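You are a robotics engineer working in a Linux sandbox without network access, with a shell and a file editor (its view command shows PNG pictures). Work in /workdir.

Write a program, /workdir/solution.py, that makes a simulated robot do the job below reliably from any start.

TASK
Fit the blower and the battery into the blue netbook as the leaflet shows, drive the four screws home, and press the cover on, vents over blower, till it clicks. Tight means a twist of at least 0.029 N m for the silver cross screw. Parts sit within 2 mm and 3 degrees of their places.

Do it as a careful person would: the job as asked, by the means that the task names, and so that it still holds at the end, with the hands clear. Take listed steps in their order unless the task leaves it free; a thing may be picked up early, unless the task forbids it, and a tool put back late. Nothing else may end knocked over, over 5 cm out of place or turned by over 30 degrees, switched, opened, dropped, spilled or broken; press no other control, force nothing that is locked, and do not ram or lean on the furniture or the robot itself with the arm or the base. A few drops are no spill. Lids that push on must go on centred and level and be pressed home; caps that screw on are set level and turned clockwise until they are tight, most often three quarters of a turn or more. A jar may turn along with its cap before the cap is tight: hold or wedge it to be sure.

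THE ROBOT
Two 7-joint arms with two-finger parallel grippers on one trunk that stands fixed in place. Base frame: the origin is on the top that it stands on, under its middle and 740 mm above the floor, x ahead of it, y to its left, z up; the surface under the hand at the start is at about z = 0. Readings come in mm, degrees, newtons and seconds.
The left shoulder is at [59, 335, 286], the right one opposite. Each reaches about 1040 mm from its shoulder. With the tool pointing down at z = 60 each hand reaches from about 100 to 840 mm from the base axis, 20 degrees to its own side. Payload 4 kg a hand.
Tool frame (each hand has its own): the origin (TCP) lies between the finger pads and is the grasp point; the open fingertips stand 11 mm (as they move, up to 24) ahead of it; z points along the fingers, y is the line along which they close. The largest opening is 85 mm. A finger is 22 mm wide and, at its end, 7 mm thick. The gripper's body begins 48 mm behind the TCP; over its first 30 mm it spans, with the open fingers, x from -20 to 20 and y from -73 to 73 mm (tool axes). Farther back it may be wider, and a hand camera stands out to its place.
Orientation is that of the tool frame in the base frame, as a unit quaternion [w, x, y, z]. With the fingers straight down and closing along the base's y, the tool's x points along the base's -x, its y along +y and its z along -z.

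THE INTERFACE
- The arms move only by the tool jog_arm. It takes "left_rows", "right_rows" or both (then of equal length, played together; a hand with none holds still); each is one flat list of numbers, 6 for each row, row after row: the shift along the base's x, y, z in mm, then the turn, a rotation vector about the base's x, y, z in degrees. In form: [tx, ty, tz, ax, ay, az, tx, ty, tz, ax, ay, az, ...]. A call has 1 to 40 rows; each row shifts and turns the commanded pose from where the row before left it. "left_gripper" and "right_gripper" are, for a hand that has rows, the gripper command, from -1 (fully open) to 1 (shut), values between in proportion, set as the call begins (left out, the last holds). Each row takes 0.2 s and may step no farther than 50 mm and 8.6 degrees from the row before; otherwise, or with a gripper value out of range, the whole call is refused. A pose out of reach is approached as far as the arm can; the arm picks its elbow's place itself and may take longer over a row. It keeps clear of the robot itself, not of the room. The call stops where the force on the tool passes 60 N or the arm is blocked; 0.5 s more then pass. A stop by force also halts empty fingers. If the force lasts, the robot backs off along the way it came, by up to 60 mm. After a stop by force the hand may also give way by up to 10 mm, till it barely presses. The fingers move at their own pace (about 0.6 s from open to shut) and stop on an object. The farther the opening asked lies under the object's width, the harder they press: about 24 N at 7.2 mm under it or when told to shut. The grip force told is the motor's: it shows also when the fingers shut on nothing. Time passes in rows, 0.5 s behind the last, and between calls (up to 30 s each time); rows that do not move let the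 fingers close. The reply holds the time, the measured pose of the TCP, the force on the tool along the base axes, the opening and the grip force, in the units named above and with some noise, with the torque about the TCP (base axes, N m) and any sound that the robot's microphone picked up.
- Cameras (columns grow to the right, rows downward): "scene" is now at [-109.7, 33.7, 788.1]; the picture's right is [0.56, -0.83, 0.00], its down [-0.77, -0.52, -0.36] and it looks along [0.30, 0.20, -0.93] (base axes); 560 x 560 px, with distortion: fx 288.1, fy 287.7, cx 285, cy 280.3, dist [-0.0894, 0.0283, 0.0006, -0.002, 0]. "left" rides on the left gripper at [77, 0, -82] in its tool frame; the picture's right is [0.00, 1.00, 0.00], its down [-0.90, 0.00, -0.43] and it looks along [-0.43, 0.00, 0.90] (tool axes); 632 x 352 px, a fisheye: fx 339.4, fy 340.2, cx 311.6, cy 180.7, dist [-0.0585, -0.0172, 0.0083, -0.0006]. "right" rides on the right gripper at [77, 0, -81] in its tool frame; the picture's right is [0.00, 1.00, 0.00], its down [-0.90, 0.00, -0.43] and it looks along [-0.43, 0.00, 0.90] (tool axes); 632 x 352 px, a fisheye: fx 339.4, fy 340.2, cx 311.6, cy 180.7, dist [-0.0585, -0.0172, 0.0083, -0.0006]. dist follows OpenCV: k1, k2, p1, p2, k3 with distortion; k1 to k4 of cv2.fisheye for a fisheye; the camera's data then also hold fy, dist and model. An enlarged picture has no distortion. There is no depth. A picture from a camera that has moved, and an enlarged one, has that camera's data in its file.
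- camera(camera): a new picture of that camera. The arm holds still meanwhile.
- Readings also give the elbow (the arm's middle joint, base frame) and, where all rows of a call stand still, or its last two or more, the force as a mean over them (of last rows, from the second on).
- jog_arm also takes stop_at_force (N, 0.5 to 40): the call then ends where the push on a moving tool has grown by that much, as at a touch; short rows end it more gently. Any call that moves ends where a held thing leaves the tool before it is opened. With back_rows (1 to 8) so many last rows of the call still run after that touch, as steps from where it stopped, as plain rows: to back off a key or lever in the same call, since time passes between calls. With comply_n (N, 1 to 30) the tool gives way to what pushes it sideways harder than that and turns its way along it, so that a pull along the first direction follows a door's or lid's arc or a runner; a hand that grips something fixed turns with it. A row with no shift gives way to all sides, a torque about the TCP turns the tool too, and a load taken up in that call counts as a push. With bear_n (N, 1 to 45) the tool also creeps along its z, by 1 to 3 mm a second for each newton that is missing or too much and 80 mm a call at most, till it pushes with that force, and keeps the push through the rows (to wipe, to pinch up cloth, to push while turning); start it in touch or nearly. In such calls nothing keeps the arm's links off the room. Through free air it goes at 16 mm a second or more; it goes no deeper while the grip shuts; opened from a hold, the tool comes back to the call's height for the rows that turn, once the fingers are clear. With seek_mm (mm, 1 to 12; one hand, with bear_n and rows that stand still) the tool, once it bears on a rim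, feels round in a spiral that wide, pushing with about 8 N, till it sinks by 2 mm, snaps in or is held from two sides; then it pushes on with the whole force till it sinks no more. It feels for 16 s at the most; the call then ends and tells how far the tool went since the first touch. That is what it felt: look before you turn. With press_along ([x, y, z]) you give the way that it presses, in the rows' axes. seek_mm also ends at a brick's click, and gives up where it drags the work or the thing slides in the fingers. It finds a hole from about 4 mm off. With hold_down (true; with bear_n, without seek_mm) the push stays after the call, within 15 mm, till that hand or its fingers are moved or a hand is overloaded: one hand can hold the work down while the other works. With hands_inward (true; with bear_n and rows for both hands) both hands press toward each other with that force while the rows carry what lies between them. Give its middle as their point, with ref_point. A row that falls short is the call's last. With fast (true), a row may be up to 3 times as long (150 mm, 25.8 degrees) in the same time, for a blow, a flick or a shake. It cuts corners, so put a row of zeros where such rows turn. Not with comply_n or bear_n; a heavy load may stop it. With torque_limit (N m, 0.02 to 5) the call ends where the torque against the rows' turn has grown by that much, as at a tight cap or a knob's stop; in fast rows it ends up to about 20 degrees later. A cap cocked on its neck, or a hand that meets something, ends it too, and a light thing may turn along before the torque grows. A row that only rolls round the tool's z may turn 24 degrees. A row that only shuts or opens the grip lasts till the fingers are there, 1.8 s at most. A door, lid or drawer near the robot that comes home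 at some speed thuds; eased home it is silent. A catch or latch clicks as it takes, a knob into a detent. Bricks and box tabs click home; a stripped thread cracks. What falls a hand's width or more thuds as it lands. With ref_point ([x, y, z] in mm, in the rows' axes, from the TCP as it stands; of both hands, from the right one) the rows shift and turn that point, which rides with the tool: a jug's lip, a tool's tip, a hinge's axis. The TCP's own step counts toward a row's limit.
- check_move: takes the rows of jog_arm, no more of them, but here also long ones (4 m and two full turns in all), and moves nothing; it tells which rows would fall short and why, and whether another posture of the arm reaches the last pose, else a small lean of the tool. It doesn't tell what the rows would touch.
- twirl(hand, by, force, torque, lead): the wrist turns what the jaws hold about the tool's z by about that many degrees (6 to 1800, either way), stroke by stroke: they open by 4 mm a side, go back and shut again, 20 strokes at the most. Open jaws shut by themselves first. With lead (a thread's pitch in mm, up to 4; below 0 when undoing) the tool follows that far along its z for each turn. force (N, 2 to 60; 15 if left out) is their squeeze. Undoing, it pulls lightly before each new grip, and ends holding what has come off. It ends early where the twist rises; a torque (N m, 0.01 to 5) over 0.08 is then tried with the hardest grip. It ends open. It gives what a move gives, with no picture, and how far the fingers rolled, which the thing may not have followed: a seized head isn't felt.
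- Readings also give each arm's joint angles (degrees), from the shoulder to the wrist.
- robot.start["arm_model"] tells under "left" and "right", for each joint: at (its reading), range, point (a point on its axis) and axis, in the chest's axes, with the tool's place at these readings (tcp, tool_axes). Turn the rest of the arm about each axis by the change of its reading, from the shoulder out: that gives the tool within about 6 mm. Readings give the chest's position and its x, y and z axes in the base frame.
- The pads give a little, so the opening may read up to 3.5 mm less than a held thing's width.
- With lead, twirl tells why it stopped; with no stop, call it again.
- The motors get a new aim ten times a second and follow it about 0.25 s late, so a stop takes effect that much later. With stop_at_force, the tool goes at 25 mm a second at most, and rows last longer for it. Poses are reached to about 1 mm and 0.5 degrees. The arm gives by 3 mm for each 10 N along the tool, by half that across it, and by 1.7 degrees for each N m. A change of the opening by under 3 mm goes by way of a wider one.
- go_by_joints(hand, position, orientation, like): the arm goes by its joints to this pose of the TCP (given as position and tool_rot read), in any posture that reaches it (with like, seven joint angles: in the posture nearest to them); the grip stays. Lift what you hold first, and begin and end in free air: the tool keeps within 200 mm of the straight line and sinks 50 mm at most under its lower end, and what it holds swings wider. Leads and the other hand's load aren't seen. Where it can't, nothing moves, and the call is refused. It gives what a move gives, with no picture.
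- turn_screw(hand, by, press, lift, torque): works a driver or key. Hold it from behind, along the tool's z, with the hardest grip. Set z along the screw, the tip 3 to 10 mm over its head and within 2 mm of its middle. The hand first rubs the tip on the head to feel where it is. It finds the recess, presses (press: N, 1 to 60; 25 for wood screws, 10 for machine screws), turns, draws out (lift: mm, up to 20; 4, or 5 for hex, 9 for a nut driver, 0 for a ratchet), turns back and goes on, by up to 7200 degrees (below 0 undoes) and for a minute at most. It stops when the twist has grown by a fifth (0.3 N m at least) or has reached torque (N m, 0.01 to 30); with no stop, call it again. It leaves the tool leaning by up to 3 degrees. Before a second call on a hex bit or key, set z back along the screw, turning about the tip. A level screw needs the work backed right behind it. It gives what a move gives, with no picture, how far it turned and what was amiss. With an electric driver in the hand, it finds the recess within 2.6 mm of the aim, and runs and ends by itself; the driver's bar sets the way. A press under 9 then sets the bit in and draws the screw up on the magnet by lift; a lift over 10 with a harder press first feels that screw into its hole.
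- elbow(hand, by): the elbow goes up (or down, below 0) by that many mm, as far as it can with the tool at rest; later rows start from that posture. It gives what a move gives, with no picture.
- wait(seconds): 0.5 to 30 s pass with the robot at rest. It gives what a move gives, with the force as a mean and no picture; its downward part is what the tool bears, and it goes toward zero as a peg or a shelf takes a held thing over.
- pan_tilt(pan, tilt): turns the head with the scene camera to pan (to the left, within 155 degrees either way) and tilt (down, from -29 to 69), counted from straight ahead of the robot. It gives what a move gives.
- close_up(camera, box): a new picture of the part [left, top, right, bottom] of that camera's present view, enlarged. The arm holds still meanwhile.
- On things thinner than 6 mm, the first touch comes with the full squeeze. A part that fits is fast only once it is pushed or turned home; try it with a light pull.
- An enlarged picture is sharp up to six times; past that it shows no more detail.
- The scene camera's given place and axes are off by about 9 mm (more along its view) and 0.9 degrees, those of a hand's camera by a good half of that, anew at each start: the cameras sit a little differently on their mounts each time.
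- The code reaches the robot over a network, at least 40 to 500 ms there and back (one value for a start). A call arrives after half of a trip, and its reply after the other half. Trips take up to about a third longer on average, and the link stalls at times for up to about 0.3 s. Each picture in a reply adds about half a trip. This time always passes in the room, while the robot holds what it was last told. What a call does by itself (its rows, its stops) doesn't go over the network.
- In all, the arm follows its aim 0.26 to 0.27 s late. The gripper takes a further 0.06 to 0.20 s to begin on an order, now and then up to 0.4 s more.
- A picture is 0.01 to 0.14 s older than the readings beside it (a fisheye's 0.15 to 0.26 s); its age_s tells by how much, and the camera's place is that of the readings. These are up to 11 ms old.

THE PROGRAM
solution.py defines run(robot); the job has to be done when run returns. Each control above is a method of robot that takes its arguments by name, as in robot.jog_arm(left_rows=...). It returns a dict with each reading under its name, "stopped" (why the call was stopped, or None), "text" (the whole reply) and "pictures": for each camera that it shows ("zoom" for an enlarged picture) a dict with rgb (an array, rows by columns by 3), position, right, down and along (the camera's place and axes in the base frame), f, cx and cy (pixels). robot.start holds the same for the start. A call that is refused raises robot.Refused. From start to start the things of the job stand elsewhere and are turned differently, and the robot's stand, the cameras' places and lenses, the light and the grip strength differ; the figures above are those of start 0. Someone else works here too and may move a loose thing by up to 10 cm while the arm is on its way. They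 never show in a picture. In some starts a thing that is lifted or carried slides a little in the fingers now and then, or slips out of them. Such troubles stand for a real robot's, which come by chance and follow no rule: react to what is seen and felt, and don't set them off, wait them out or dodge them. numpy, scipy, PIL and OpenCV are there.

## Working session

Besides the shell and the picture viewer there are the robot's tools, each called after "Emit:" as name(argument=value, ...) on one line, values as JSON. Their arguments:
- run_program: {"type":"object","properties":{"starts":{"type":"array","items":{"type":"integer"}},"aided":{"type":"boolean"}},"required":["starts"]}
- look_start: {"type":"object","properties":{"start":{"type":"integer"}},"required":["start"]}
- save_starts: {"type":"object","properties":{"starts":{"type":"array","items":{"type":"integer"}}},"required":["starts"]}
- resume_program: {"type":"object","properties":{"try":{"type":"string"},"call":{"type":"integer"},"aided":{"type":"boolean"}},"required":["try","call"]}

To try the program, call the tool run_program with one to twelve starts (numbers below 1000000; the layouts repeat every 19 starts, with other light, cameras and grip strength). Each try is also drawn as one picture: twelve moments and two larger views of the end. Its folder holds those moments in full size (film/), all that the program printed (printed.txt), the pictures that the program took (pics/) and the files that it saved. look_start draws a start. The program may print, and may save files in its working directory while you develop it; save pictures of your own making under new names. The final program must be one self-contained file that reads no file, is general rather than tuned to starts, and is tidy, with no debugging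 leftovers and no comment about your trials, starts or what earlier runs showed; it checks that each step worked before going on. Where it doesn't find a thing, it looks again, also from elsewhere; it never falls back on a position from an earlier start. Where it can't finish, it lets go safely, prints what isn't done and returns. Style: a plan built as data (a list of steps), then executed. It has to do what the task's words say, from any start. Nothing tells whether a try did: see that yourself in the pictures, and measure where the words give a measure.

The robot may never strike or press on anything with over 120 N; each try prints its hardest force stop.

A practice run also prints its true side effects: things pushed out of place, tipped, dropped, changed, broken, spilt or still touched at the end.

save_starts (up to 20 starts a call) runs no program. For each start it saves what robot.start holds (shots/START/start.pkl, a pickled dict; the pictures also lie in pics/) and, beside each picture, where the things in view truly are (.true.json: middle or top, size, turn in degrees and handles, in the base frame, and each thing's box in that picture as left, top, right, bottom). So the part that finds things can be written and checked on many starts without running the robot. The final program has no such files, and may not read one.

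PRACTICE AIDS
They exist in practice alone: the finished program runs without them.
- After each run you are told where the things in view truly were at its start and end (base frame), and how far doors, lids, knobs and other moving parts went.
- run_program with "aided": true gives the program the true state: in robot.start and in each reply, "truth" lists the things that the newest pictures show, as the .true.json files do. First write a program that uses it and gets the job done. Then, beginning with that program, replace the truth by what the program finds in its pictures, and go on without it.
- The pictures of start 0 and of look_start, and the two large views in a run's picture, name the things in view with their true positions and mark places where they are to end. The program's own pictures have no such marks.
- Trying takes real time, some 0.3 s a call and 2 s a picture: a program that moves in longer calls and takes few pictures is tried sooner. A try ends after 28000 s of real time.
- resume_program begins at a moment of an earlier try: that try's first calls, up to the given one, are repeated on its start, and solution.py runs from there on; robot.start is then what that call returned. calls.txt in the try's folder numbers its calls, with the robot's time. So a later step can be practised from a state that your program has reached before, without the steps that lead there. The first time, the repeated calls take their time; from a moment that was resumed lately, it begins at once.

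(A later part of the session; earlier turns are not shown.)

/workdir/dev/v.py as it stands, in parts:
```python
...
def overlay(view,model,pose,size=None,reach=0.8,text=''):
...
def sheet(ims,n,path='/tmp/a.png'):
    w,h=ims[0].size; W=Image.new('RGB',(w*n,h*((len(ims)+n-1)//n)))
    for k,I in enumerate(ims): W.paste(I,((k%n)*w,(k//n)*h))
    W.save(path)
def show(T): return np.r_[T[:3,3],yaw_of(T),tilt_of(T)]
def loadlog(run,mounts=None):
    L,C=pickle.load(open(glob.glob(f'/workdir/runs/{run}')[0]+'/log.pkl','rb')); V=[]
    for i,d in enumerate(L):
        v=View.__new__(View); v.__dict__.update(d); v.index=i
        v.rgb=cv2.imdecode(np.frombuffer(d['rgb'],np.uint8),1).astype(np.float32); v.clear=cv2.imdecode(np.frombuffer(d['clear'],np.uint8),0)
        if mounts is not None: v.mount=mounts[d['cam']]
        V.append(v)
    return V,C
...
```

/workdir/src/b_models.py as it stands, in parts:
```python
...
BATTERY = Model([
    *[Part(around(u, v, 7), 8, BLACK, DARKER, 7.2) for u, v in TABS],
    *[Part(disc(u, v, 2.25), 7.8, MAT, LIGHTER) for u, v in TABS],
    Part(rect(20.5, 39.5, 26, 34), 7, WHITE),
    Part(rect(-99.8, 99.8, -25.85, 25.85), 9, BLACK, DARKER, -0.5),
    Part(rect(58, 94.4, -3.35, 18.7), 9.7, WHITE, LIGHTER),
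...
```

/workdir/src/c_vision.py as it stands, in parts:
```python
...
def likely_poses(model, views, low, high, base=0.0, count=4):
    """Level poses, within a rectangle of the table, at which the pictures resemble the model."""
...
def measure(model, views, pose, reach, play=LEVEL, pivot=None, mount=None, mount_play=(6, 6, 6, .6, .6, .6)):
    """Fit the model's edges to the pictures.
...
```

Emit:
run_program(starts=[0], aided=true)

```text
start 0: the program crashed; ended at 704 s after 366 calls; force stops 0; side effects: none; picture: runs/030_start0/film.png
truly, at the start (base frame, mm): netbook blower middle [326.0, -134.0, 4.0], turned -74.0 degrees; flat netbook battery middle [306.0, -5.0, 17.0], turned 3.0 degrees; silver cross screw middle [131.0, 125.0, 6.0], turned 73.0 degrees; silver cross screw middle [77.0, -204.0, 6.0], turned -126.0 degrees; silver cross screw middle [241.0, -81.0, 6.0], turned 109.0 degrees; silver cross screw middle [116.0, -67.0, 6.0], turned 140.0 degrees; blue netbook cover middle [177.0, 556.0, 23.0], turned 115.0 degrees; green cross screwdriver middle [488.0, -17.0, 70.0], turned -120.0 degrees; battery rest middle [306.0, -12.0, 6.0], turned 3.0 degrees; screwdriver foot middle [487.0, -17.0, 20.0], turned -120.0 degrees; blue netbook middle [285.0, 200.0, 13.0], turned -90.0 degrees; leaflet middle [579.0, 266.0, 133.0], turned -91.0 degrees; screw rail middle [200.0, -135.0, 9.0], turned -90.0 degrees
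truly, at the end (base frame, mm): netbook blower middle [329.0, 286.0, 14.0], turned -90.0 degrees; flat netbook battery middle [242.0, 202.0, 15.0], turned -90.0 degrees; silver cross screw middle [268.0, 141.0, 21.0], turned 136.0 degrees; blue netbook cover middle [177.0, 556.0, 23.0], turned 115.0 degrees; green cross screwdriver middle [488.0, -17.0, 70.0], turned -120.0 degrees; screwdriver foot middle [487.0, -17.0, 20.0], turned -120.0 degrees; battery rest middle [306.0, -12.0, 6.0], turned 3.0 degrees; leaflet middle [579.0, 266.0, 133.0], turned -91.0 degrees; blue netbook middle [285.0, 201.0, 13.0], turned -90.0 degrees; screw rail middle [200.0, -135.0, 9.0], turned -90.0 degrees; new case fan middle [220.0, -300.0, 5.0], turned -90.0 degrees
Traceback (most recent call last):
  File "solution.py", line 1771, in run
    try: _run(robot)
         ~~~~^^^^^^^
  File "solution.py", line 1670, in run
    step.action(*step.arguments)
    ~~~~~~~~~~~^^^^^^^^^^^^^^^^^
  File "solution.py", line 1761, in action
    try: return step.action(*a)
                ~~~~~~~~~~~^^^^
  File "solution.py", line 1588, in drive_screw
    self.take_driver(index)
    ~~~~~~~~~~~~~~~~^^^^^^^
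  File "solution.py", line 1576, in take_driver
    self.pick(self.driver, home, [hand])
    ~~~~~~~~~^^^^^^^^^^^^^^^^^^^^^^^^^^^
  File "solution.py", line 1458, in pick
    else self.locate(self.foot if thing is self.driver else thing))
         ~~~~~~~~~~~^^^^^^^^^^^^^^^^^^^^^^^^^^^^^^^^^^^^^^^^^^^^^^
  File "solution.py", line 1243, in locate
    raise Trouble(f"the {thing.name} is not in sight")
<run_path>.Trouble: the foot is not in sight
```

```bash
cd /workdir; cut -c1-210 runs/030_start0/trace.txt
```

```text
[0 p0 t0] STEP 0 look at the table
[39 p21 t60]   search NETBOOK [p0 p1 p2 p3 p4 p5] -> Fit([304.6, 198.5, 0.0, -90.5, 0.0] 0.91 1.00)
[44 p22 t71]   search NETBOOK [p21] -> Fit([285.1, 198.9, -3.1, -89.4, 0.3] 0.92 0.96)
[58 p26 t101]   measure NETBOOK [p22 p23 p24 p25] -> Fit([285.5, 200.1, -0.2, -90.0, 0.0] 0.96 1.00)
[58 p26 t101]   use right -> right
[58 p26 t101]   search NETBOOK [p0 p1 p2 p3 p4 p5] -> Fit([304.6, 198.5, 0.0, -90.5, 0.0] 0.90 1.00)
[58 p26 t101]   measure NETBOOK [p0 p1 p2 p3 p4 p5] -> Fit([285.5, 200.1, 0.0, -90.0, 0.0] 0.93 1.00)
[58 p26 t101]   search BLOWER [p0 p1 p2 p3 p4 p5] -> Fit([326.2, -133.3, 0.0, -74.2, 0.0] 0.97 0.95)
[58 p26 t101]   search BATTERY [p0 p1 p2 p3 p4 p5] -> Fit([306.7, -11.5, 12.2, 2.7, 0.9] 0.86 0.95)
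[58 p26 t101]   search COVER [p0 p1 p2 p3 p4 p5] -> Fit([168.0, 554.6, 26.3, 115.2, 2.2] 0.81 1.00)
[58 p26 t101]   search FOOT [p0 p1 p2 p3 p4 p5] -> Fit([487.5, -16.1, 0.0, 1.8, 0.0] 0.98 0.89)
[58 p26 t101]   specks -> [[132.0, 125.0] [117.8, -67.2] [241.5, -81.2] [78.1, -204.1] [168.5, -391.8]]
[58 p26 t101] STEP 1 fit the blower
[58 p26 t101]   best_grasp blower -> Grasp(right [-0.0, 17.5, 23.9, -90.0, 0.0] [35.0, 35.0, 0.0, 125.0, -0.0, 19.0, -20.0] 23)
[58 p26 t101]   use right -> right
[61 p27 t133]   search BLOWER [p26] -> Fit([326.0, -133.9, 0.0, -74.1, 0.0] 0.97 0.95)
[61 p27 t133]   screw_heads [p26] [326.0, -133.9, 8.0] -> [Head([323.2, -131.4, 8.0] 0.56 0.00) Head([320.5, -136.9, 8.0] 0.55 0.00) Head([326.5, -135.6, 8.0] 0.55 0.00) Head([342.5, -108.8, 8.0] 0.53 0.01) Hea
[61 p27 t133]   best_grasp blower -> Grasp(right [0.0, 17.5, 23.9, -90.0, 0.0] [35.0, 35.0, 0.0, 125.0, -0.0, 19.0, -19.0] 23)
[61 p27 t133]   best_grasp blower -> Grasp(right [0.0, 17.5, 23.9, -90.0, 0.0] [35.0, 35.0, 0.0, 125.0, -0.0, 19.0, -19.0] 23)
[62 p27 t136]   jog {'right_gripper': -0.47887323943661975} [296.1, -81.0, 85.0, -59.8, 170.0] open 63.1 [0.5, 0.5, -0.7] [0.02, 0.01, 0.0] 
[65 p28 t144]   fit_lying BLOWER [p26 p27] -> Fit([326.0, -133.7, -0.9, -74.1, 0.3] 0.96 0.95)
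[65 p28 t144]   measure BLOWER [p27] -> Fit([326.0, -133.7, -0.9, -74.1, 0.3] 0.93 0.94)
[72 p28 t157]   jog {'right_gripper': 1.0} [343.0, -128.6, 23.6, 16.0, 179.8] open 48.5 [0.0, 0.1, 0.8] [0.02, -0.01, 0.01] 
[72 p28 t157]   hold blower [-17.7, 0.3, 24.5, 90.1, 179.9] -> None
[73 p28 t158]   take blower -> True
[79 p29 t169]   measure BLOWER [p28] -> Fit([329.9, 285.1, 40.2, -90.1, 0.2] 0.96 0.68)
[79 p29 t169]   measure BLOWER [p28] -> Fit([329.9, 285.1, 40.2, -90.1, 0.2] 0.96 0.68)
[79 p29 t169]   hold blower [-17.4, 0.0, 24.4, 90.3, 179.8] -> None
[79 p29 t169]   measure NETBOOK [p28] -> Fit([285.8, 200.4, 0.0, -89.9, 0.0] 0.78 0.35)
[83 p29 t179]   feel [329.3, 285.5, 10.0, -89.9, 0.0] 10 -> -0.93
[84 p29 t181]   jog {'bear_n': 8} [329.0, 285.6, 9.0, -89.8, 0.0] open 48.5 [-2.9, -4.1, 9.1] [-0.06, 0.06, 0.0] 
[86 p29 t185]   jog {'right_gripper': -0.3497652582159625} [329.0, 285.6, 9.0, -89.8, 0.0] open 58.0 [0.3, -0.2, 0.1] [0.01, 0.03, 0.02] 
[90 p30 t190]   search BLOWER [p29] -> Fit([328.9, 285.4, 9.1, -89.5, 0.0] 0.98 0.95)
[90 p30 t190]   measure NETBOOK [p29] -> Fit([285.7, 199.8, 0.0, -89.9, 0.0] 0.95 0.22)
[90 p30 t190] STEP 2 fit the battery
[90 p30 t190]   best_grasp battery -> Grasp(right [-0.0, 0.0, 21.8, 0.0, 0.0] [52.0, 37.0, 0.0, 115.0, -0.0, 28.0, 130.0] 21)
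[90 p30 t190]   use right -> right
[93 p31 t196]   search BATTERY [p30] -> None
[96 p32 t202]   search BATTERY [p31] -> None
[131 p53 t252]   search BATTERY [p32 p33 p34 p35 p36 p37] -> Fit([306.1, -8.5, 12.0, 0.7, 0.0] 0.68 0.95)
[131 p53 t252]   search COVER [p32 p33 p34 p35 p36 p37] -> Fit([168.0, 554.5, 26.1, 115.2, 2.3] 0.80 1.00)
[131 p53 t252]   search FOOT [p32 p33 p34 p35 p36 p37] -> Fit([487.4, -16.3, 0.0, 2.7, 0.0] 0.98 0.89)
[131 p53 t252]   specks -> [[131.8, 125.2] [117.8, -67.0] [241.2, -81.2] [77.8, -203.8]]
[135 p54 t276]   search BATTERY [p53] -> None
[138 p55 t281]   search BATTERY [p54] -> Fit([305.9, -8.7, 11.7, 0.7, 4.1] 0.62 0.95)
[141 p56 t287]   search BATTERY [p55] -> Fit([306.4, -12.3, 11.5, 3.0, 0.2] 0.85 0.87)
[141 p56 t287]   screw_heads [p55] [306.4, -12.2, 21.5] -> [Head([230.9, 85.4, 21.5] 0.92 0.02) Head([206.3, -26.8, 21.5] 0.77 0.02) Head([407.4, -16.4, 21.5] 0.76 0.02) Head([247.2, -75.4, 21.5] 0.74 0.29) Hea
[141 p56 t287]   best_grasp battery -> Grasp(right [0.0, 0.0, 21.8, 0.0, 0.0] [52.0, 37.0, 0.0, 115.0, 0.0, 28.0, 130.0] 21)
[141 p56 t287]   best_grasp battery -> Grasp(right [0.0, 0.0, 21.8, 0.0, 0.0] [52.0, 37.0, 0.0, 115.0, 0.0, 28.0, 130.0] 21)
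[142 p56 t291]   jog {'right_gripper': -0.5492957746478873} [288.3, 21.7, 146.6, -60.0, 155.2] open 66.1 [0.3, -0.7, 0.5] [-0.02, 0.01, 0.0] 
[145 p57 t308]   fit_lying BATTERY [p55 p56] -> Fit([306.3, -12.1, 11.5, 3.0, 0.0] 0.87 0.95)
[145 p57 t308]   measure BATTERY [p56] -> Fit([306.3, -12.1, 11.5, 3.0, 0.0] 0.88 0.86)
[150 p57 t318]   jog {'right_gripper': 1.0} [306.5, -12.3, 33.2, -177.0, 179.8] open 51.9 [0.7, 0.4, 0.4] [0.0, 0.01, -0.02] 
[150 p57 t318]   hold battery [0.2, 0.2, 21.7, 180.0, 179.8] -> None
[151 p57 t319]   take battery -> True
[156 p58 t330]   measure BATTERY [p57] -> Fit([236.0, 201.3, 39.7, -89.9, 0.4] 0.76 0.44)
[156 p58 t330]   measure BATTERY [p57] -> Fit([236.0, 201.3, 39.7, -89.9, 0.4] 0.74 0.44)
[156 p58 t330]   hold battery [1.6, 0.4, 22.0, -180.0, 179.4] -> None
[156 p58 t330]   measure NETBOOK [p57] -> Fit([285.2, 200.4, 0.0, -90.2, 0.0] 0.94 0.27)
[161 p58 t341]   feel [235.2, 200.6, 10.0, -90.2, 0.0] 10 -> 1.91
[165 p58 t347]   feel [235.9, 200.6, 10.0, -90.2, 0.0] 3.91 -> 3.62
[171 p58 t356]   feel [235.6, 201.2, 10.0, -90.2, 0.0] 5.62 -> -0.18
[172 p58 t358]   jog {'bear_n': 8} [235.3, 200.8, 9.0, -90.0, 0.6] open 51.9 [-0.6, -3.5, 6.9] [-0.25, -0.32, -0.03] 
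[174 p58 t361]   jog {'right_gripper': -0.42957746478873227} [236.0, 200.5, 9.3, -90.0, 0.6] open 60.0 [1.8, 0.4, 0.1] [0.04, -0.01, 0.05] 
[178 p59 t366]   search BATTERY [p58] -> Fit([235.1, 200.6, 9.0, -89.9, 0.0] 0.79 0.95)
[178 p59 t366]   measure NETBOOK [p58] -> Fit([285.3, 200.4, 0.0, -90.1, 0.0] 0.91 0.66)
[178 p59 t366] STEP 3 stand a screw in hole 1
[178 p59 t366]   best_grasp screw 6 -> Grasp(right [0.0, 0.0, 30.6, -90.0, 0.0] [81.0, 42.0, 0.0, 103.0, -0.0, 35.0, 9.0] 31)
[178 p59 t366]   use right -> right
[181 p60 t372]   screw_heads [p59] [131.8, 125.2, 12.0] -> [Head([131.4, 125.8, 0.0] 0.92 0.81)]
[181 p60 t372]   best_grasp screw 6 -> Grasp(right [0.0, 0.0, 30.6, -75.0, 0.0] [81.0, 42.0, 0.0, 103.0, -0.0, 35.0, 24.0] 31)
[182 p60 t374]   jog {'right_gripper': 0.5070422535211268} [147.8, 66.6, 88.6, 104.9, 170.0] open 20.4 [0.4, -0.7, -0.1] [-0.02, 0.0, 0.01] 
[185 p61 t378]   screw_heads [p60] [131.4, 125.8, 12.0] -> [Head([131.8, 126.0, 0.0] 0.75 0.07)]
[192 p61 t389]   jog {'right_gripper': 1.0} [131.9, 126.3, 30.9, 105.1, 180.0] open 7.2 [0.3, -0.3, 0.1] [0.0, 0.0, -0.03] 
[192 p61 t389]   hold screw 6 [-0.4, -0.0, 30.9, 105.1, 180.0] -> None
[193 p61 t391]   take screw 6 -> True
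[199 p62 t404]   screw_heads [p61] [225.5, 307.4, 51.7] -> [Head([225.7, 307.4, 39.9] 0.49 0.16)]
[199 p62 t404]   hold screw 6 [-0.5, 0.1, 30.9, 105.1, 180.0] -> None
[204 p62 t413]   feel [228.7, 308.5, 18.2, 0.0, 0.0] 5 -> 0.20
[204 p62 t413]   hold screw 6 [-0.7, 0.1, 31.1, 105.1, 180.0] -> None
[210 p62 t423]   feel [225.2, 307.5, 15.0, 0.0, 0.0] 5.20 -> -0.40
[211 p62 t424]   jog {'right_gripper': 0.6338028169014085} [225.4, 308.9, 14.3, -0.0, 0.0] open 15.9 [-0.7, -0.3, -0.2] [-0.01, -0.02, 0.01] 
[215 p63 t430]   screw_heads [p62] [225.4, 307.8, 26.6] -> [Head([225.7, 307.8, 15.0] 0.87 0.36)]
[215 p63 t430] STEP 4 stand a screw in hole 2
[215 p63 t430]   best_grasp screw 8 -> Grasp(right [5.1, 0.0, 32.2, 0.0, 10.0] [62.0, 31.0, 0.0, 137.0, 53.0, 11.0, 66.0] 21)
[215 p63 t430]   use right -> right
[219 p64 t437]   screw_heads [p63] [241.2, -81.2, 12.0] -> [Head([241.6, -81.0, 0.0] 0.90 0.80)]
[219 p64 t437]   best_grasp screw 8 -> Grasp(right [5.1, 0.0, 32.2, 0.0, 10.0] [62.0, 31.0, 0.0, 137.0, 53.0, 11.0, 66.0] 21)
[220 p64 t440]   jog {'right_gripper': 0.5070422535211268} [257.4, -140.3, 89.0, 105.0, 169.8] open 21.3 [-0.2, 0.5, 0.4] [0.01, 0.0, 0.0] 
[224 p65 t447]   screw_heads [p64] [241.6, -81.0, 12.0] -> [Head([241.4, -81.2, 0.0] 0.73 0.16)]
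[230 p65 t458]   jog {'right_gripper': 1.0} [246.5, -80.8, 32.3, 180.0, 170.2] open 7.2 [0.5, 0.0, -0.4] [0.0, 0.01, -0.01] 
[230 p65 t458]   hold screw 8 [10.3, -0.0, 31.0, -180.0, 170.2] -> None
[231 p65 t460]   take screw 8 -> True
[237 p66 t472]   screw_heads [p65] [268.6, 260.7, 51.8] -> []
[242 p66 t481]   feel [271.4, 258.7, 18.2, 0.0, 0.0] 5 -> 0.12
[242 p66 t481]   hold screw 8 [10.2, -0.0, 31.1, -180.0, 170.2] -> None
[248 p66 t491]   feel [268.2, 260.5, 15.0, 0.0, 0.0] 5.20 -> -0.41
[249 p66 t492]   jog {'right_gripper': 0.619718309859155} [268.4, 260.1, 14.4, -120.1, 0.1] open 16.0 [0.0, -0.6, 0.0] [0.0, 0.03, -0.02] 
[253 p67 t499]   screw_heads [p66] [268.4, 260.1, 26.6] -> [Head([269.3, 260.8, 15.0] 0.88 0.13)]
[253 p67 t499] STEP 5 stand a screw in hole 3
[253 p67 t499]   best_grasp screw 7 -> Grasp(right [0.0, 0.0, 30.6, -165.0, 0.0] [78.0, 30.0, 0.0, 139.0, 0.0, 10.0, -63.0] 31)
[253 p67 t499]   use right -> right
[257 p68 t512]   screw_heads [p67] [117.8, -67.0, 12.0] -> [Head([116.2, -66.3, 0.0] 0.84 0.88)]
[257 p68 t512]   best_grasp screw 7 -> Grasp(right [0.0, 0.0, 30.6, 15.0, 0.0] [78.0, 30.0, 0.0, 139.0, -0.0, 11.0, 117.0] 30)
[258 p68 t514]   jog {'right_gripper': 0.5070422535211268} [170.8, -97.0, 89.1, 149.9, 170.0] open 21.3 [-0.5, 0.0, -0.3] [-0.03, 0.0, 0.04] 
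[261 p69 t518]   screw_heads [p68] [116.2, -66.3, 12.0] -> [Head([116.2, -66.7, 0.0] 0.71 0.07)]
[268 p69 t529]   jog {'right_gripper': 1.0} [115.5, -67.1, 31.0, -165.1, 179.9] open 7.0 [-0.3, -0.6, -0.7] [-0.02, -0.07, -0.05] 
[268 p69 t529]   hold screw 7 [-0.9, 0.0, 31.0, -165.1, 179.9] -> None
[269 p69 t531]   take screw 7 -> True
[275 p70 t540]   screw_heads [p69] [268.3, 140.4, 51.7] -> []
[280 p70 t548]   feel [267.2, 144.1, 18.2, 0.0, 0.0] 5 -> 0.30
[280 p70 t548]   hold screw 7 [-1.2, -0.0, 31.3, -165.1, 179.9] -> None
[286 p70 t558]   feel [268.2, 140.5, 15.0, 0.0, 0.0] 5.20 -> -0.60
[287 p70 t560]   jog {'right_gripper': 0.6244131455399061} [267.9, 141.4, 14.4, 0.0, 0.0] open 15.9 [0.5, 0.0, 0.4] [0.02, 0.0, 0.0] 
[291 p71 t566]   screw_heads [p70] [268.0, 141.5, 26.4] -> [Head([267.4, 141.2, 15.0] 0.81 0.57)]
[291 p71 t566] STEP 6 stand a screw in hole 4
[291 p71 t566]   best_grasp screw 9 -> Grasp(right [0.0, 4.1, 32.8, -90.0, 30.0] [86.0, 39.0, 0.0, 137.0, 3.0, 34.0, 0.0] 19)
[291 p71 t566]   use right -> right
[295 p72 t574]   screw_heads [p71] [77.8, -203.8, 12.0] -> [Head([76.6, -203.8, 0.0] 0.90 0.47)]
[295 p72 t574]   best_grasp screw 9 -> Grasp(right [0.0, 4.1, 32.8, -90.0, 30.0] [87.0, 39.0, 0.0, 137.0, 3.0, 34.0, 0.0] 19)
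[296 p72 t576]   jog {'right_gripper': 0.5070422535211268} [86.7, -170.5, 76.3, -105.2, 154.9] open 21.1 [-0.1, 0.5, 0.2] [-0.02, -0.03, 0.0] 
[299 p73 t587]   screw_heads [p72] [76.6, -203.8, 12.0] -> [Head([77.2, -202.8, 0.0] 0.69 0.12)]
[306 p73 t598]   jog {'right_gripper': 1.0} [76.3, -200.2, 32.9, 90.2, 149.9] open 7.3 [-0.2, 0.2, -0.3] [-0.02, 0.0, -0.01] 
[306 p73 t598]   hold screw 9 [13.3, 0.0, 30.3, 90.1, 149.9] -> None
[307 p73 t599]   take screw 9 -> True
[313 p74 t610]   screw_heads [p73] [225.4, 94.0, 51.9] -> [Head([225.9, 94.4, 39.8] 0.58 0.17)]
[313 p74 t610]   hold screw 9 [13.7, 0.5, 30.1, 90.1, 149.9] -> None
[318 p74 t619]   feel [228.9, 93.5, 18.2, 0.0, 0.0] 5 -> -0.00
[318 p74 t619]   hold screw 9 [13.7, 0.5, 30.1, 90.1, 149.9] -> None
[321 p74 t625]   feel [225.2, 93.5, 15.0, 0.0, 0.0] 5.20 -> -0.70
[322 p74 t626]   jog {'right_gripper': 0.6173708920187793} [224.3, 93.3, 14.7, -0.0, 0.1] open 16.6 [0.7, 0.1, -0.3] [0.02, 0.01, 0.0] 
[328 p75 t636]   screw_heads [p74] [225.6, 94.2, 26.3] -> [Head([225.4, 94.5, 15.0] 0.87 0.72)]
[328 p75 t636] STEP 7 drive the screw in hole 1 home
[328 p75 t636]   best_grasp screwdriver -> Grasp(right [0.0, 0.0, 106.0, -90.0, 0.0] [36.0, 41.0, 0.0, 85.0, -0.0, 54.0, 54.0] -4)
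[328 p75 t636]   driving_stance right 0 -> Stance([225.2, 307.5, 130.0, -120.0, 0.0] [75.0, 57.0, 0.0, 47.0, -0.0, 76.0, -15.0] 36)
[328 p75 t636]   best_grasp screwdriver -> Grasp(left [0.0, 0.0, 106.0, -90.0, 0.0] [39.0, 43.0, 0.0, 80.0, 0.0, 57.0, -129.0] -14)
[328 p75 t636]   driving_stance left 0 -> Stance([232.5, 306.5, 129.8, -120.0, 4.0] [8.0, 4.0, 0.0, 144.0, 0.0, 36.0, -68.0] 7)
[328 p75 t636]   best_grasp screwdriver -> Grasp(right [0.0, 0.0, 106.0, -90.0, 0.0] [36.0, 41.0, 0.0, 85.0, -0.0, 54.0, 54.0] -4)
[328 p75 t636]   use right -> right
[331 p76 t642]   search FOOT [p75] -> None
[336 p77 t650]   search FOOT [p76] -> Fit([487.4, -16.1, 0.0, 1.5, 0.0] 0.89 0.94)
[341 p78 t660]   search FOOT [p77] -> None
[346 p79 t668]   search FOOT [p78] -> Fit([487.3, -16.5, 0.0, 1.4, 0.0] 0.90 0.94)
[351 p80 t677]   search FOOT [p79] -> None
[356 p81 t686]   search FOOT [p80] -> Fit([486.8, -16.6, 0.0, 2.8, 0.0] 0.94 0.94)
[361 p82 t694]   search FOOT [p81] -> None
[366 p83 t703]   search FOOT [p82] -> Fit([487.4, -16.4, 0.0, 2.8, 0.0] 0.94 0.94)
[366 p83 t703] TROUBLE Trouble('the foot is not in sight') at locate < pick < take_driver < drive_screw
[366 p83 t703] END wall 582 cpu 68 {'go_by_joints': (197, 299), 'pan_tilt': (2, 2), 'camera': (2, 2), 'close_up': (83, 105), 'wait': (44, 37), 'jog_arm': (38, 70)}
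```

```bash
cd /workdir/dev; cat > pv.py <<'EOF'
from v import *
# pv.py run size ncols idx...
V,C=loadlog(sys.argv[1]); size=int(sys.argv[2])
ims=[]
for i in sys.argv[4:]:
    v=V[int(i)]; I=overlay(v,None,None,size,text=f'{i} {v.tag}'); ims.append(I)
sheet(ims,int(sys.argv[3]))
EOF
python3 pv.py 030_start0 470 4 30 53 55 56 75 76 57 58 61 65 69 73 && echo ok
```

```text
ok
```

View /tmp/a.png

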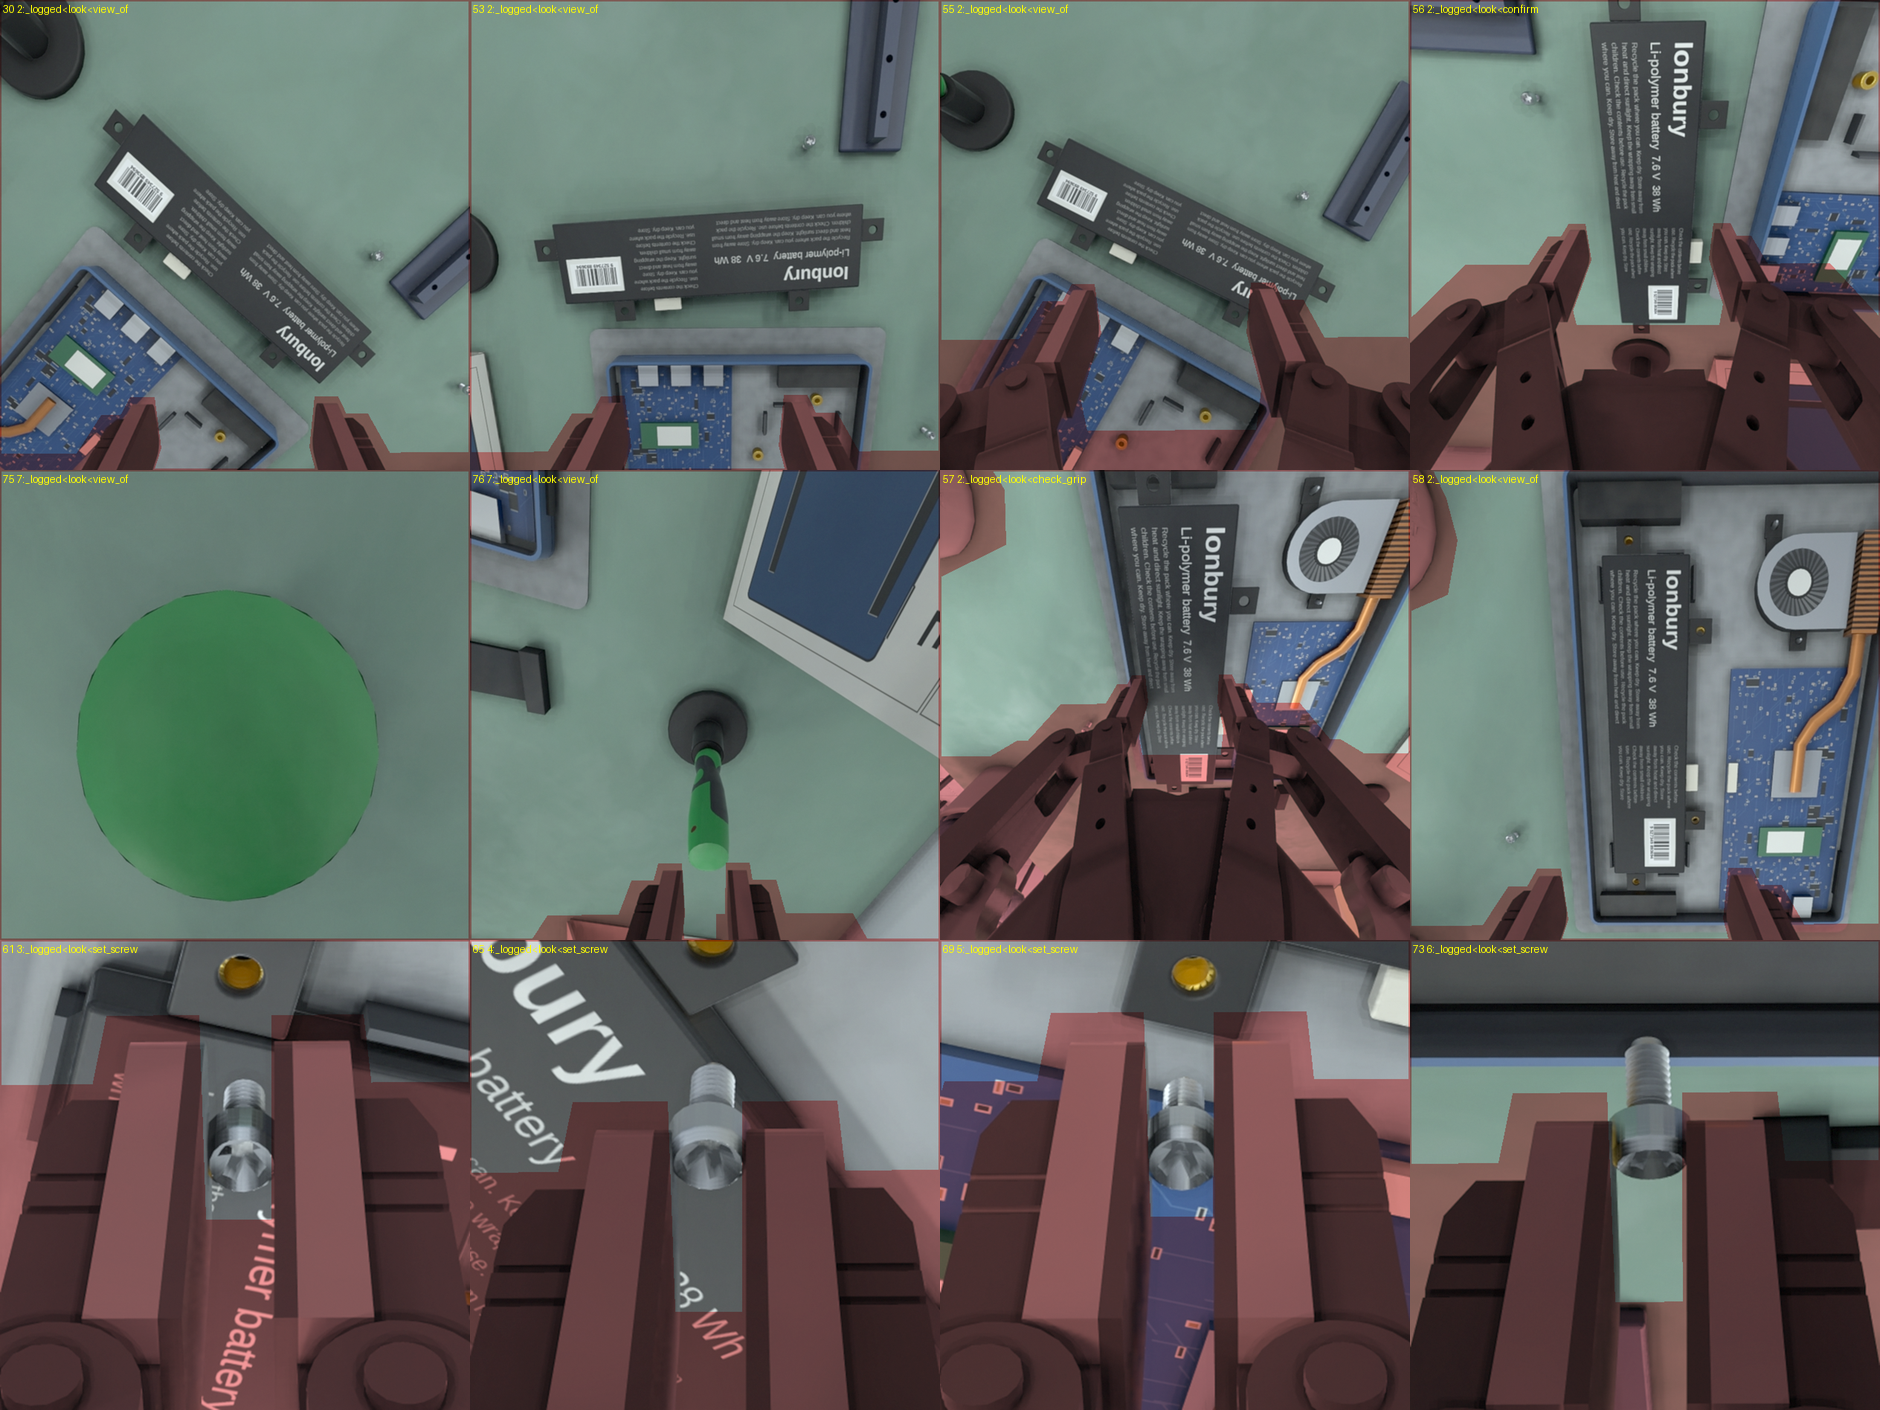

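```bash
cd /workdir/dev; cat > d1.py <<'EOF'
from v import *
V,C=loadlog(sys.argv[1])
last=None
for i,(c,a,r,tag) in enumerate(C):
    if int(tag)<1: continue
    if c=='go_by_joints':
        h=a['hand']; last=np.array(a['position']); print(i,'hop  err',np.round(r[h+'_position']-last,1),np.round(last,1)) if len(sys.argv)>2 else 0; got=np.array(r[h+'_position'])
    if c=='jog_arm' and 'stop_at_force' in a:
        p=np.array(r[h+'_position']); print(i,'touch: hop err',np.round((got-last)[:2],1),'after, vs cmd',np.round((p-last)[:2],1),'vs got',np.round((p-got)[:2],1),r['stopped'] is not None,r[h+'_contact_force'])
EOF
python3 d1.py 030_start0; python3 d1.py 030_start0 1 | sed -n 1,60p; python3 - <<'EOF'
from v import *
V,C=loadlog('030_start0')
for i in (30,53,54):
    v=V[i]; m=np.array([306,-12.])
    for p in likely_poses(BATTERY,[v],m-25,m+25,12): 
        print(i,show(p),[ (r,np.round(measure(BATTERY,[v],p,r).score,2)) for r in (3,5,7,9,14)])
EOF
```

```text
66 touch: hop err [-0.2 -0.4] after, vs cmd [-0.6  0.7] vs got [-0.4  1.1] False [0.6, 0.4, -0.1]
82 touch: hop err [0.6 0.4] after, vs cmd [0.2 0.1] vs got [-0.4 -0.3] True [-1.1, 0.9, 0.2]
146 touch: hop err [0.3 0.1] after, vs cmd [-0.4 -0. ] vs got [-0.7 -0.1] False [0.5, -0.8, -0.2]
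160 touch: hop err [0.7 0.8] after, vs cmd [0.  0.4] vs got [-0.7 -0.4] True [0.0, -1.9, -1.8]
164 touch: hop err [-0.2  0.1] after, vs cmd [-0.2  0.1] vs got [0. 0.] True [-0.9, -0.2, -2.4]
170 touch: hop err [ 0.8 -1.2] after, vs cmd [-0.1 -0.9] vs got [-0.9  0.3] True [-0.9, -0.2, -0.5]
186 touch: hop err [0.6 0.5] after, vs cmd [ 0.4 -2. ] vs got [-0.2 -2.5] False [-0.8, -0.3, 0.2]
203 touch: hop err [ 0.6 -0.8] after, vs cmd [ 1.2 -1. ] vs got [ 0.6 -0.2] True [0.6, -0.3, -0.1]
209 touch: hop err [1.3 0.6] after, vs cmd [0.9 0.4] vs got [-0.4 -0.2] True [0.0, 0.3, 0.1]
225 touch: hop err [0.5 0. ] after, vs cmd [ 0.5 -0.3] vs got [ 0.  -0.4] False [0.2, -0.3, -0.5]
241 touch: hop err [-1.  -1.8] after, vs cmd [-0.6 -2.1] vs got [ 0.4 -0.3] True [-0.2, 0.4, 1.0]
247 touch: hop err [ 1.4 -0.4] after, vs cmd [ 0.9 -0.7] vs got [-0.5 -0.3] True [-0.2, -1.8, 1.0]
262 touch: hop err [ 0.3 -0.3] after, vs cmd [ 0.3 -1.2] vs got [ 0.  -0.9] False [-0.4, 0.0, 0.0]
279 touch: hop err [1.2 0.2] after, vs cmd [1.2 0.1] vs got [ 0.  -0.1] True [-0.2, -0.6, 0.5]
285 touch: hop err [-0.7  0.6] after, vs cmd [-0.3  1. ] vs got [0.4 0.4] True [-1.6, -0.7, 1.2]
300 touch: hop err [0.3 0.6] after, vs cmd [0.4 0.2] vs got [ 0.1 -0.4] False [0.5, 0.2, -0.8]
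317 touch: hop err [-0.2  0.9] after, vs cmd [0.6 0.5] vs got [ 0.8 -0.4] True [-0.1, 0.7, 0.8]
320 touch: hop err [-0.  -0.1] after, vs cmd [0.4 0.7] vs got [0.4 0.8] True [-0.7, 0.3, -1.6]
58 hop  err [ 0.3 -0.6  0.3] [295.8 -80.8  84.9]
62 hop  err [-0.1 -0.4  0.3] [ 342.8 -129.    53.9]
65 hop  err [-0.2 -0.4 -0. ] [ 342.9 -129.    52.9]
66 touch: hop err [-0.2 -0.4] after, vs cmd [-0.6  0.7] vs got [-0.4  1.1] False [0.6, 0.4, -0.1]
67 hop  err [1.  0.2 1.5] [ 342.4 -129.4   22.2]
68 hop  err [0.1 0.2 0.2] [ 342.4 -129.4   22.2]
69 hop  err [0.9 0.9 0.2] [ 342.4 -129.4   22.2]
70 hop  err [0.7 0.9 1.7] [ 342.4 -129.4   22.2]
72 hop  err [0.5 0.  0. ] [ 343.  -128.6   53.6]
73 hop  err [ 0.9 -0.7  0.2] [ 344.8 -129.3  103.4]
74 hop  err [ 0.3 -0.1  0.5] [411.8  89.8 108.7]
75 hop  err [-0.   0.3  0.2] [346.9 285.5 103.4]
76 hop  err [ 0.4 -0.3 -0.3] [346.8 285.4  64.5]
79 hop  err [-0.   0.4  0.3] [346.3 285.3  44. ]
80 hop  err [1.4 0.5 0.7] [346.3 285.3  44. ]
81 hop  err [0.6 0.4 0.3] [346.3 285.3  44. ]
82 touch: hop err [0.6 0.4] after, vs cmd [0.2 0.1] vs got [-0.4 -0.3] True [-1.1, 0.9, 0.2]
84 hop  err [0.  0.  0.1] [346.5 285.7  33.3]
86 hop  err [0.5 0.  0.3] [346.5 285.7  63.3]
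87 hop  err [0.1 0.  0.4] [268.4 285.5  93.9]
90 hop  err [-0.2  0.5  0.3] [263.7  31.3 159.4]
93 hop  err [ 0.3 -0.   1.1] [273.3  -2.7 346.3]
96 hop  err [ 0.3 -0.3  0.4] [ 451.8 -101.1  655. ]
97 hop  err [ 0.3 -0.1  0.4] [ 294.6 -329.9 1016.4]
115 hop  err [-0.1  0.2 -0.2] [415.  413.4 634.7]
116 hop  err [-0.7  0.5 -0.3] [231.9 424.3 356.3]
121 hop  err [0.2 0.1 0.4] [415.3 413.8 634.2]
122 hop  err [ 0.1 -0.2 -0. ] [ 294.6  330.1 1016.3]
123 hop  err [-0.2 -0.3 -0.3] [ 417.1 -440.7  637.3]
124 hop  err [ 0.2  0.3 -0.3] [ 230.6 -459.9  356.9]
129 hop  err [0.5 0.2 0.3] [ 416.5 -441.9  636.8]
130 hop  err [0.7 0.5 0.3] [ 294.6 -329.9 1016.4]
131 hop  err [-0.  -0.3 -0.3] [545.  -64.3 589.5]
132 hop  err [ 0.  -0.3 -0.5] [306.   52.1 159.4]
135 hop  err [-0.2 -0.4  0.5] [275.7  44.  358.9]
138 hop  err [ 0.  -0.1 -0.2] [288.2  21.6 146.5]
142 hop  err [0.2 0.3 0.6] [306.4 -12.2  63.3]
145 hop  err [0.3 0.1 0.5] [306.3 -12.1  63.3]
146 touch: hop err [0.3 0.1] after, vs cmd [-0.4 -0. ] vs got [-0.7 -0.1] False [0.5, -0.8, -0.2]
147 hop  err [-0.6  0.4  0.5] [306.6 -12.3  33.1]
148 hop  err [-0.4  0.3  0.7] [306.6 -12.3  33.1]
150 hop  err [0.4 0.2 0.6] [306.5 -12.3  63.2]
151 hop  err [ 0.6 -0.6  0.3] [307.6 -13.1  86.7]
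152 hop  err [-0.   0.1 -0.2] [235.4 199.6  86.7]
153 hop  err [ 0.3  0.3 -0.3] [235.4 199.6  61.7]
156 hop  err [ 0.9  0.  -0.2] [234.6 198.8  41.9]
157 hop  err [0.9 0.  0.1] [234.6 198.8  41.9]
158 hop  err [-0.4 -0.1  0.7] [234.6 198.8  41.9]
159 hop  err [ 0.7  0.8 -0.2] [234.6 198.8  41.9]
160 touch: hop err [0.7 0.8] after, vs cmd [0.  0.4] vs got [-0.7 -0.4] True [0.0, -1.9, -1.8]
161 hop  err [0.1 0.4 0.7] [234.6 199.2  35.9]
162 hop  err [-0.4  0.1 -0.8] [235.9 198.9  36.3]
163 hop  err [-0.2  0.1 -0.7] [235.9 198.9  36.3]
164 touch: hop err [-0.2  0.1] after, vs cmd [-0.2  0.1] vs got [0. 0.] True [-0.9, -0.2, -2.4]
165 hop  err [0.4 0.2 0. ] [235.7 199.   37.6]
166 hop  err [ 1.2 -0.8  0.2] [234.8 200.   37.1]
167 hop  err [-0.2 -0.2  0.6] [234.8 200.   37.1]
168 hop  err [ 1.  -0.1  1.2] [234.8 200.   37.1]
169 hop  err [ 0.8 -1.2  0.5] [234.8 200.   37.1]
170 touch: hop err [ 0.8 -1.2] after, vs cmd [-0.1 -0.9] vs got [-0.9  0.3] True [-0.9, -0.2, -0.5]
30 [306.21  -8.18  12.     0.     0.  ] [(3, np.float64(0.43)), (5, np.float64(0.42)), (7, np.float64(0.43)), (9, np.float64(0.42)), (14, np.float64(0.42))]
30 [331.43 -18.99  12.   -30.     0.  ] [(3, np.float64(0.09)), (5, np.float64(0.1)), (7, np.float64(0.1)), (9, np.float64(0.12)), (14, np.float64(0.08))]
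30 [ 281.    -15.39   12.   -156.      0.  ] [(3, np.float64(0.15)), (5, np.float64(0.16)), (7, np.float64(0.17)), (9, np.float64(0.15)), (14, np.float64(0.14))]
30 [281.     9.82  12.   150.     0.  ] [(3, np.float64(0.1)), (5, np.float64(0.15)), (7, np.float64(0.14)), (9, np.float64(0.14)), (14, np.float64(0.12))]
53 [306.21  -8.18  12.     0.     0.  ] [(3, np.float64(0.39)), (5, np.float64(0.36)), (7, np.float64(0.37)), (9, np.float64(0.38)), (14, np.float64(0.38))]
53 [331.43 -18.99  12.   -30.     0.  ] [(3, np.float64(0.08)), (5, np.float64(0.09)), (7, np.float64(0.1)), (9, np.float64(0.06)), (14, np.float64(0.1))]
53 [ 281.    -15.39   12.   -156.      0.  ] [(3, np.float64(0.16)), (5, np.float64(0.15)), (7, np.float64(0.16)), (9, np.float64(0.14)), (14, np.float64(0.15))]
53 [281.     9.82  12.   150.     0.  ] [(3, np.float64(0.14)), (5, np.float64(0.14)), (7, np.float64(0.14)), (9, np.float64(0.14)), (14, np.float64(0.12))]
54 [306.21  -8.18  12.     0.     0.  ] [(3, np.float64(0.59)), (5, np.float64(0.58)), (7, np.float64(0.6)), (9, np.float64(0.59)), (14, np.float64(0.82))]
54 [331.43 -18.99  12.   -30.     0.  ] [(3, np.float64(0.12)), (5, np.float64(0.13)), (7, np.float64(0.15)), (9, np.float64(0.15)), (14, np.float64(0.17))]
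54 [ 281.    -15.39   12.   -156.      0.  ] [(3, np.float64(0.21)), (5, np.float64(0.21)), (7, np.float64(0.19)), (9, np.float64(0.21)), (14, np.float64(0.21))]
54 [281.     9.82  12.   150.     0.  ] [(3, np.float64(0.2)), (5, np.float64(0.21)), (7, np.float64(0.24)), (9, np.float64(0.22)), (14, np.float64(0.17))]
```

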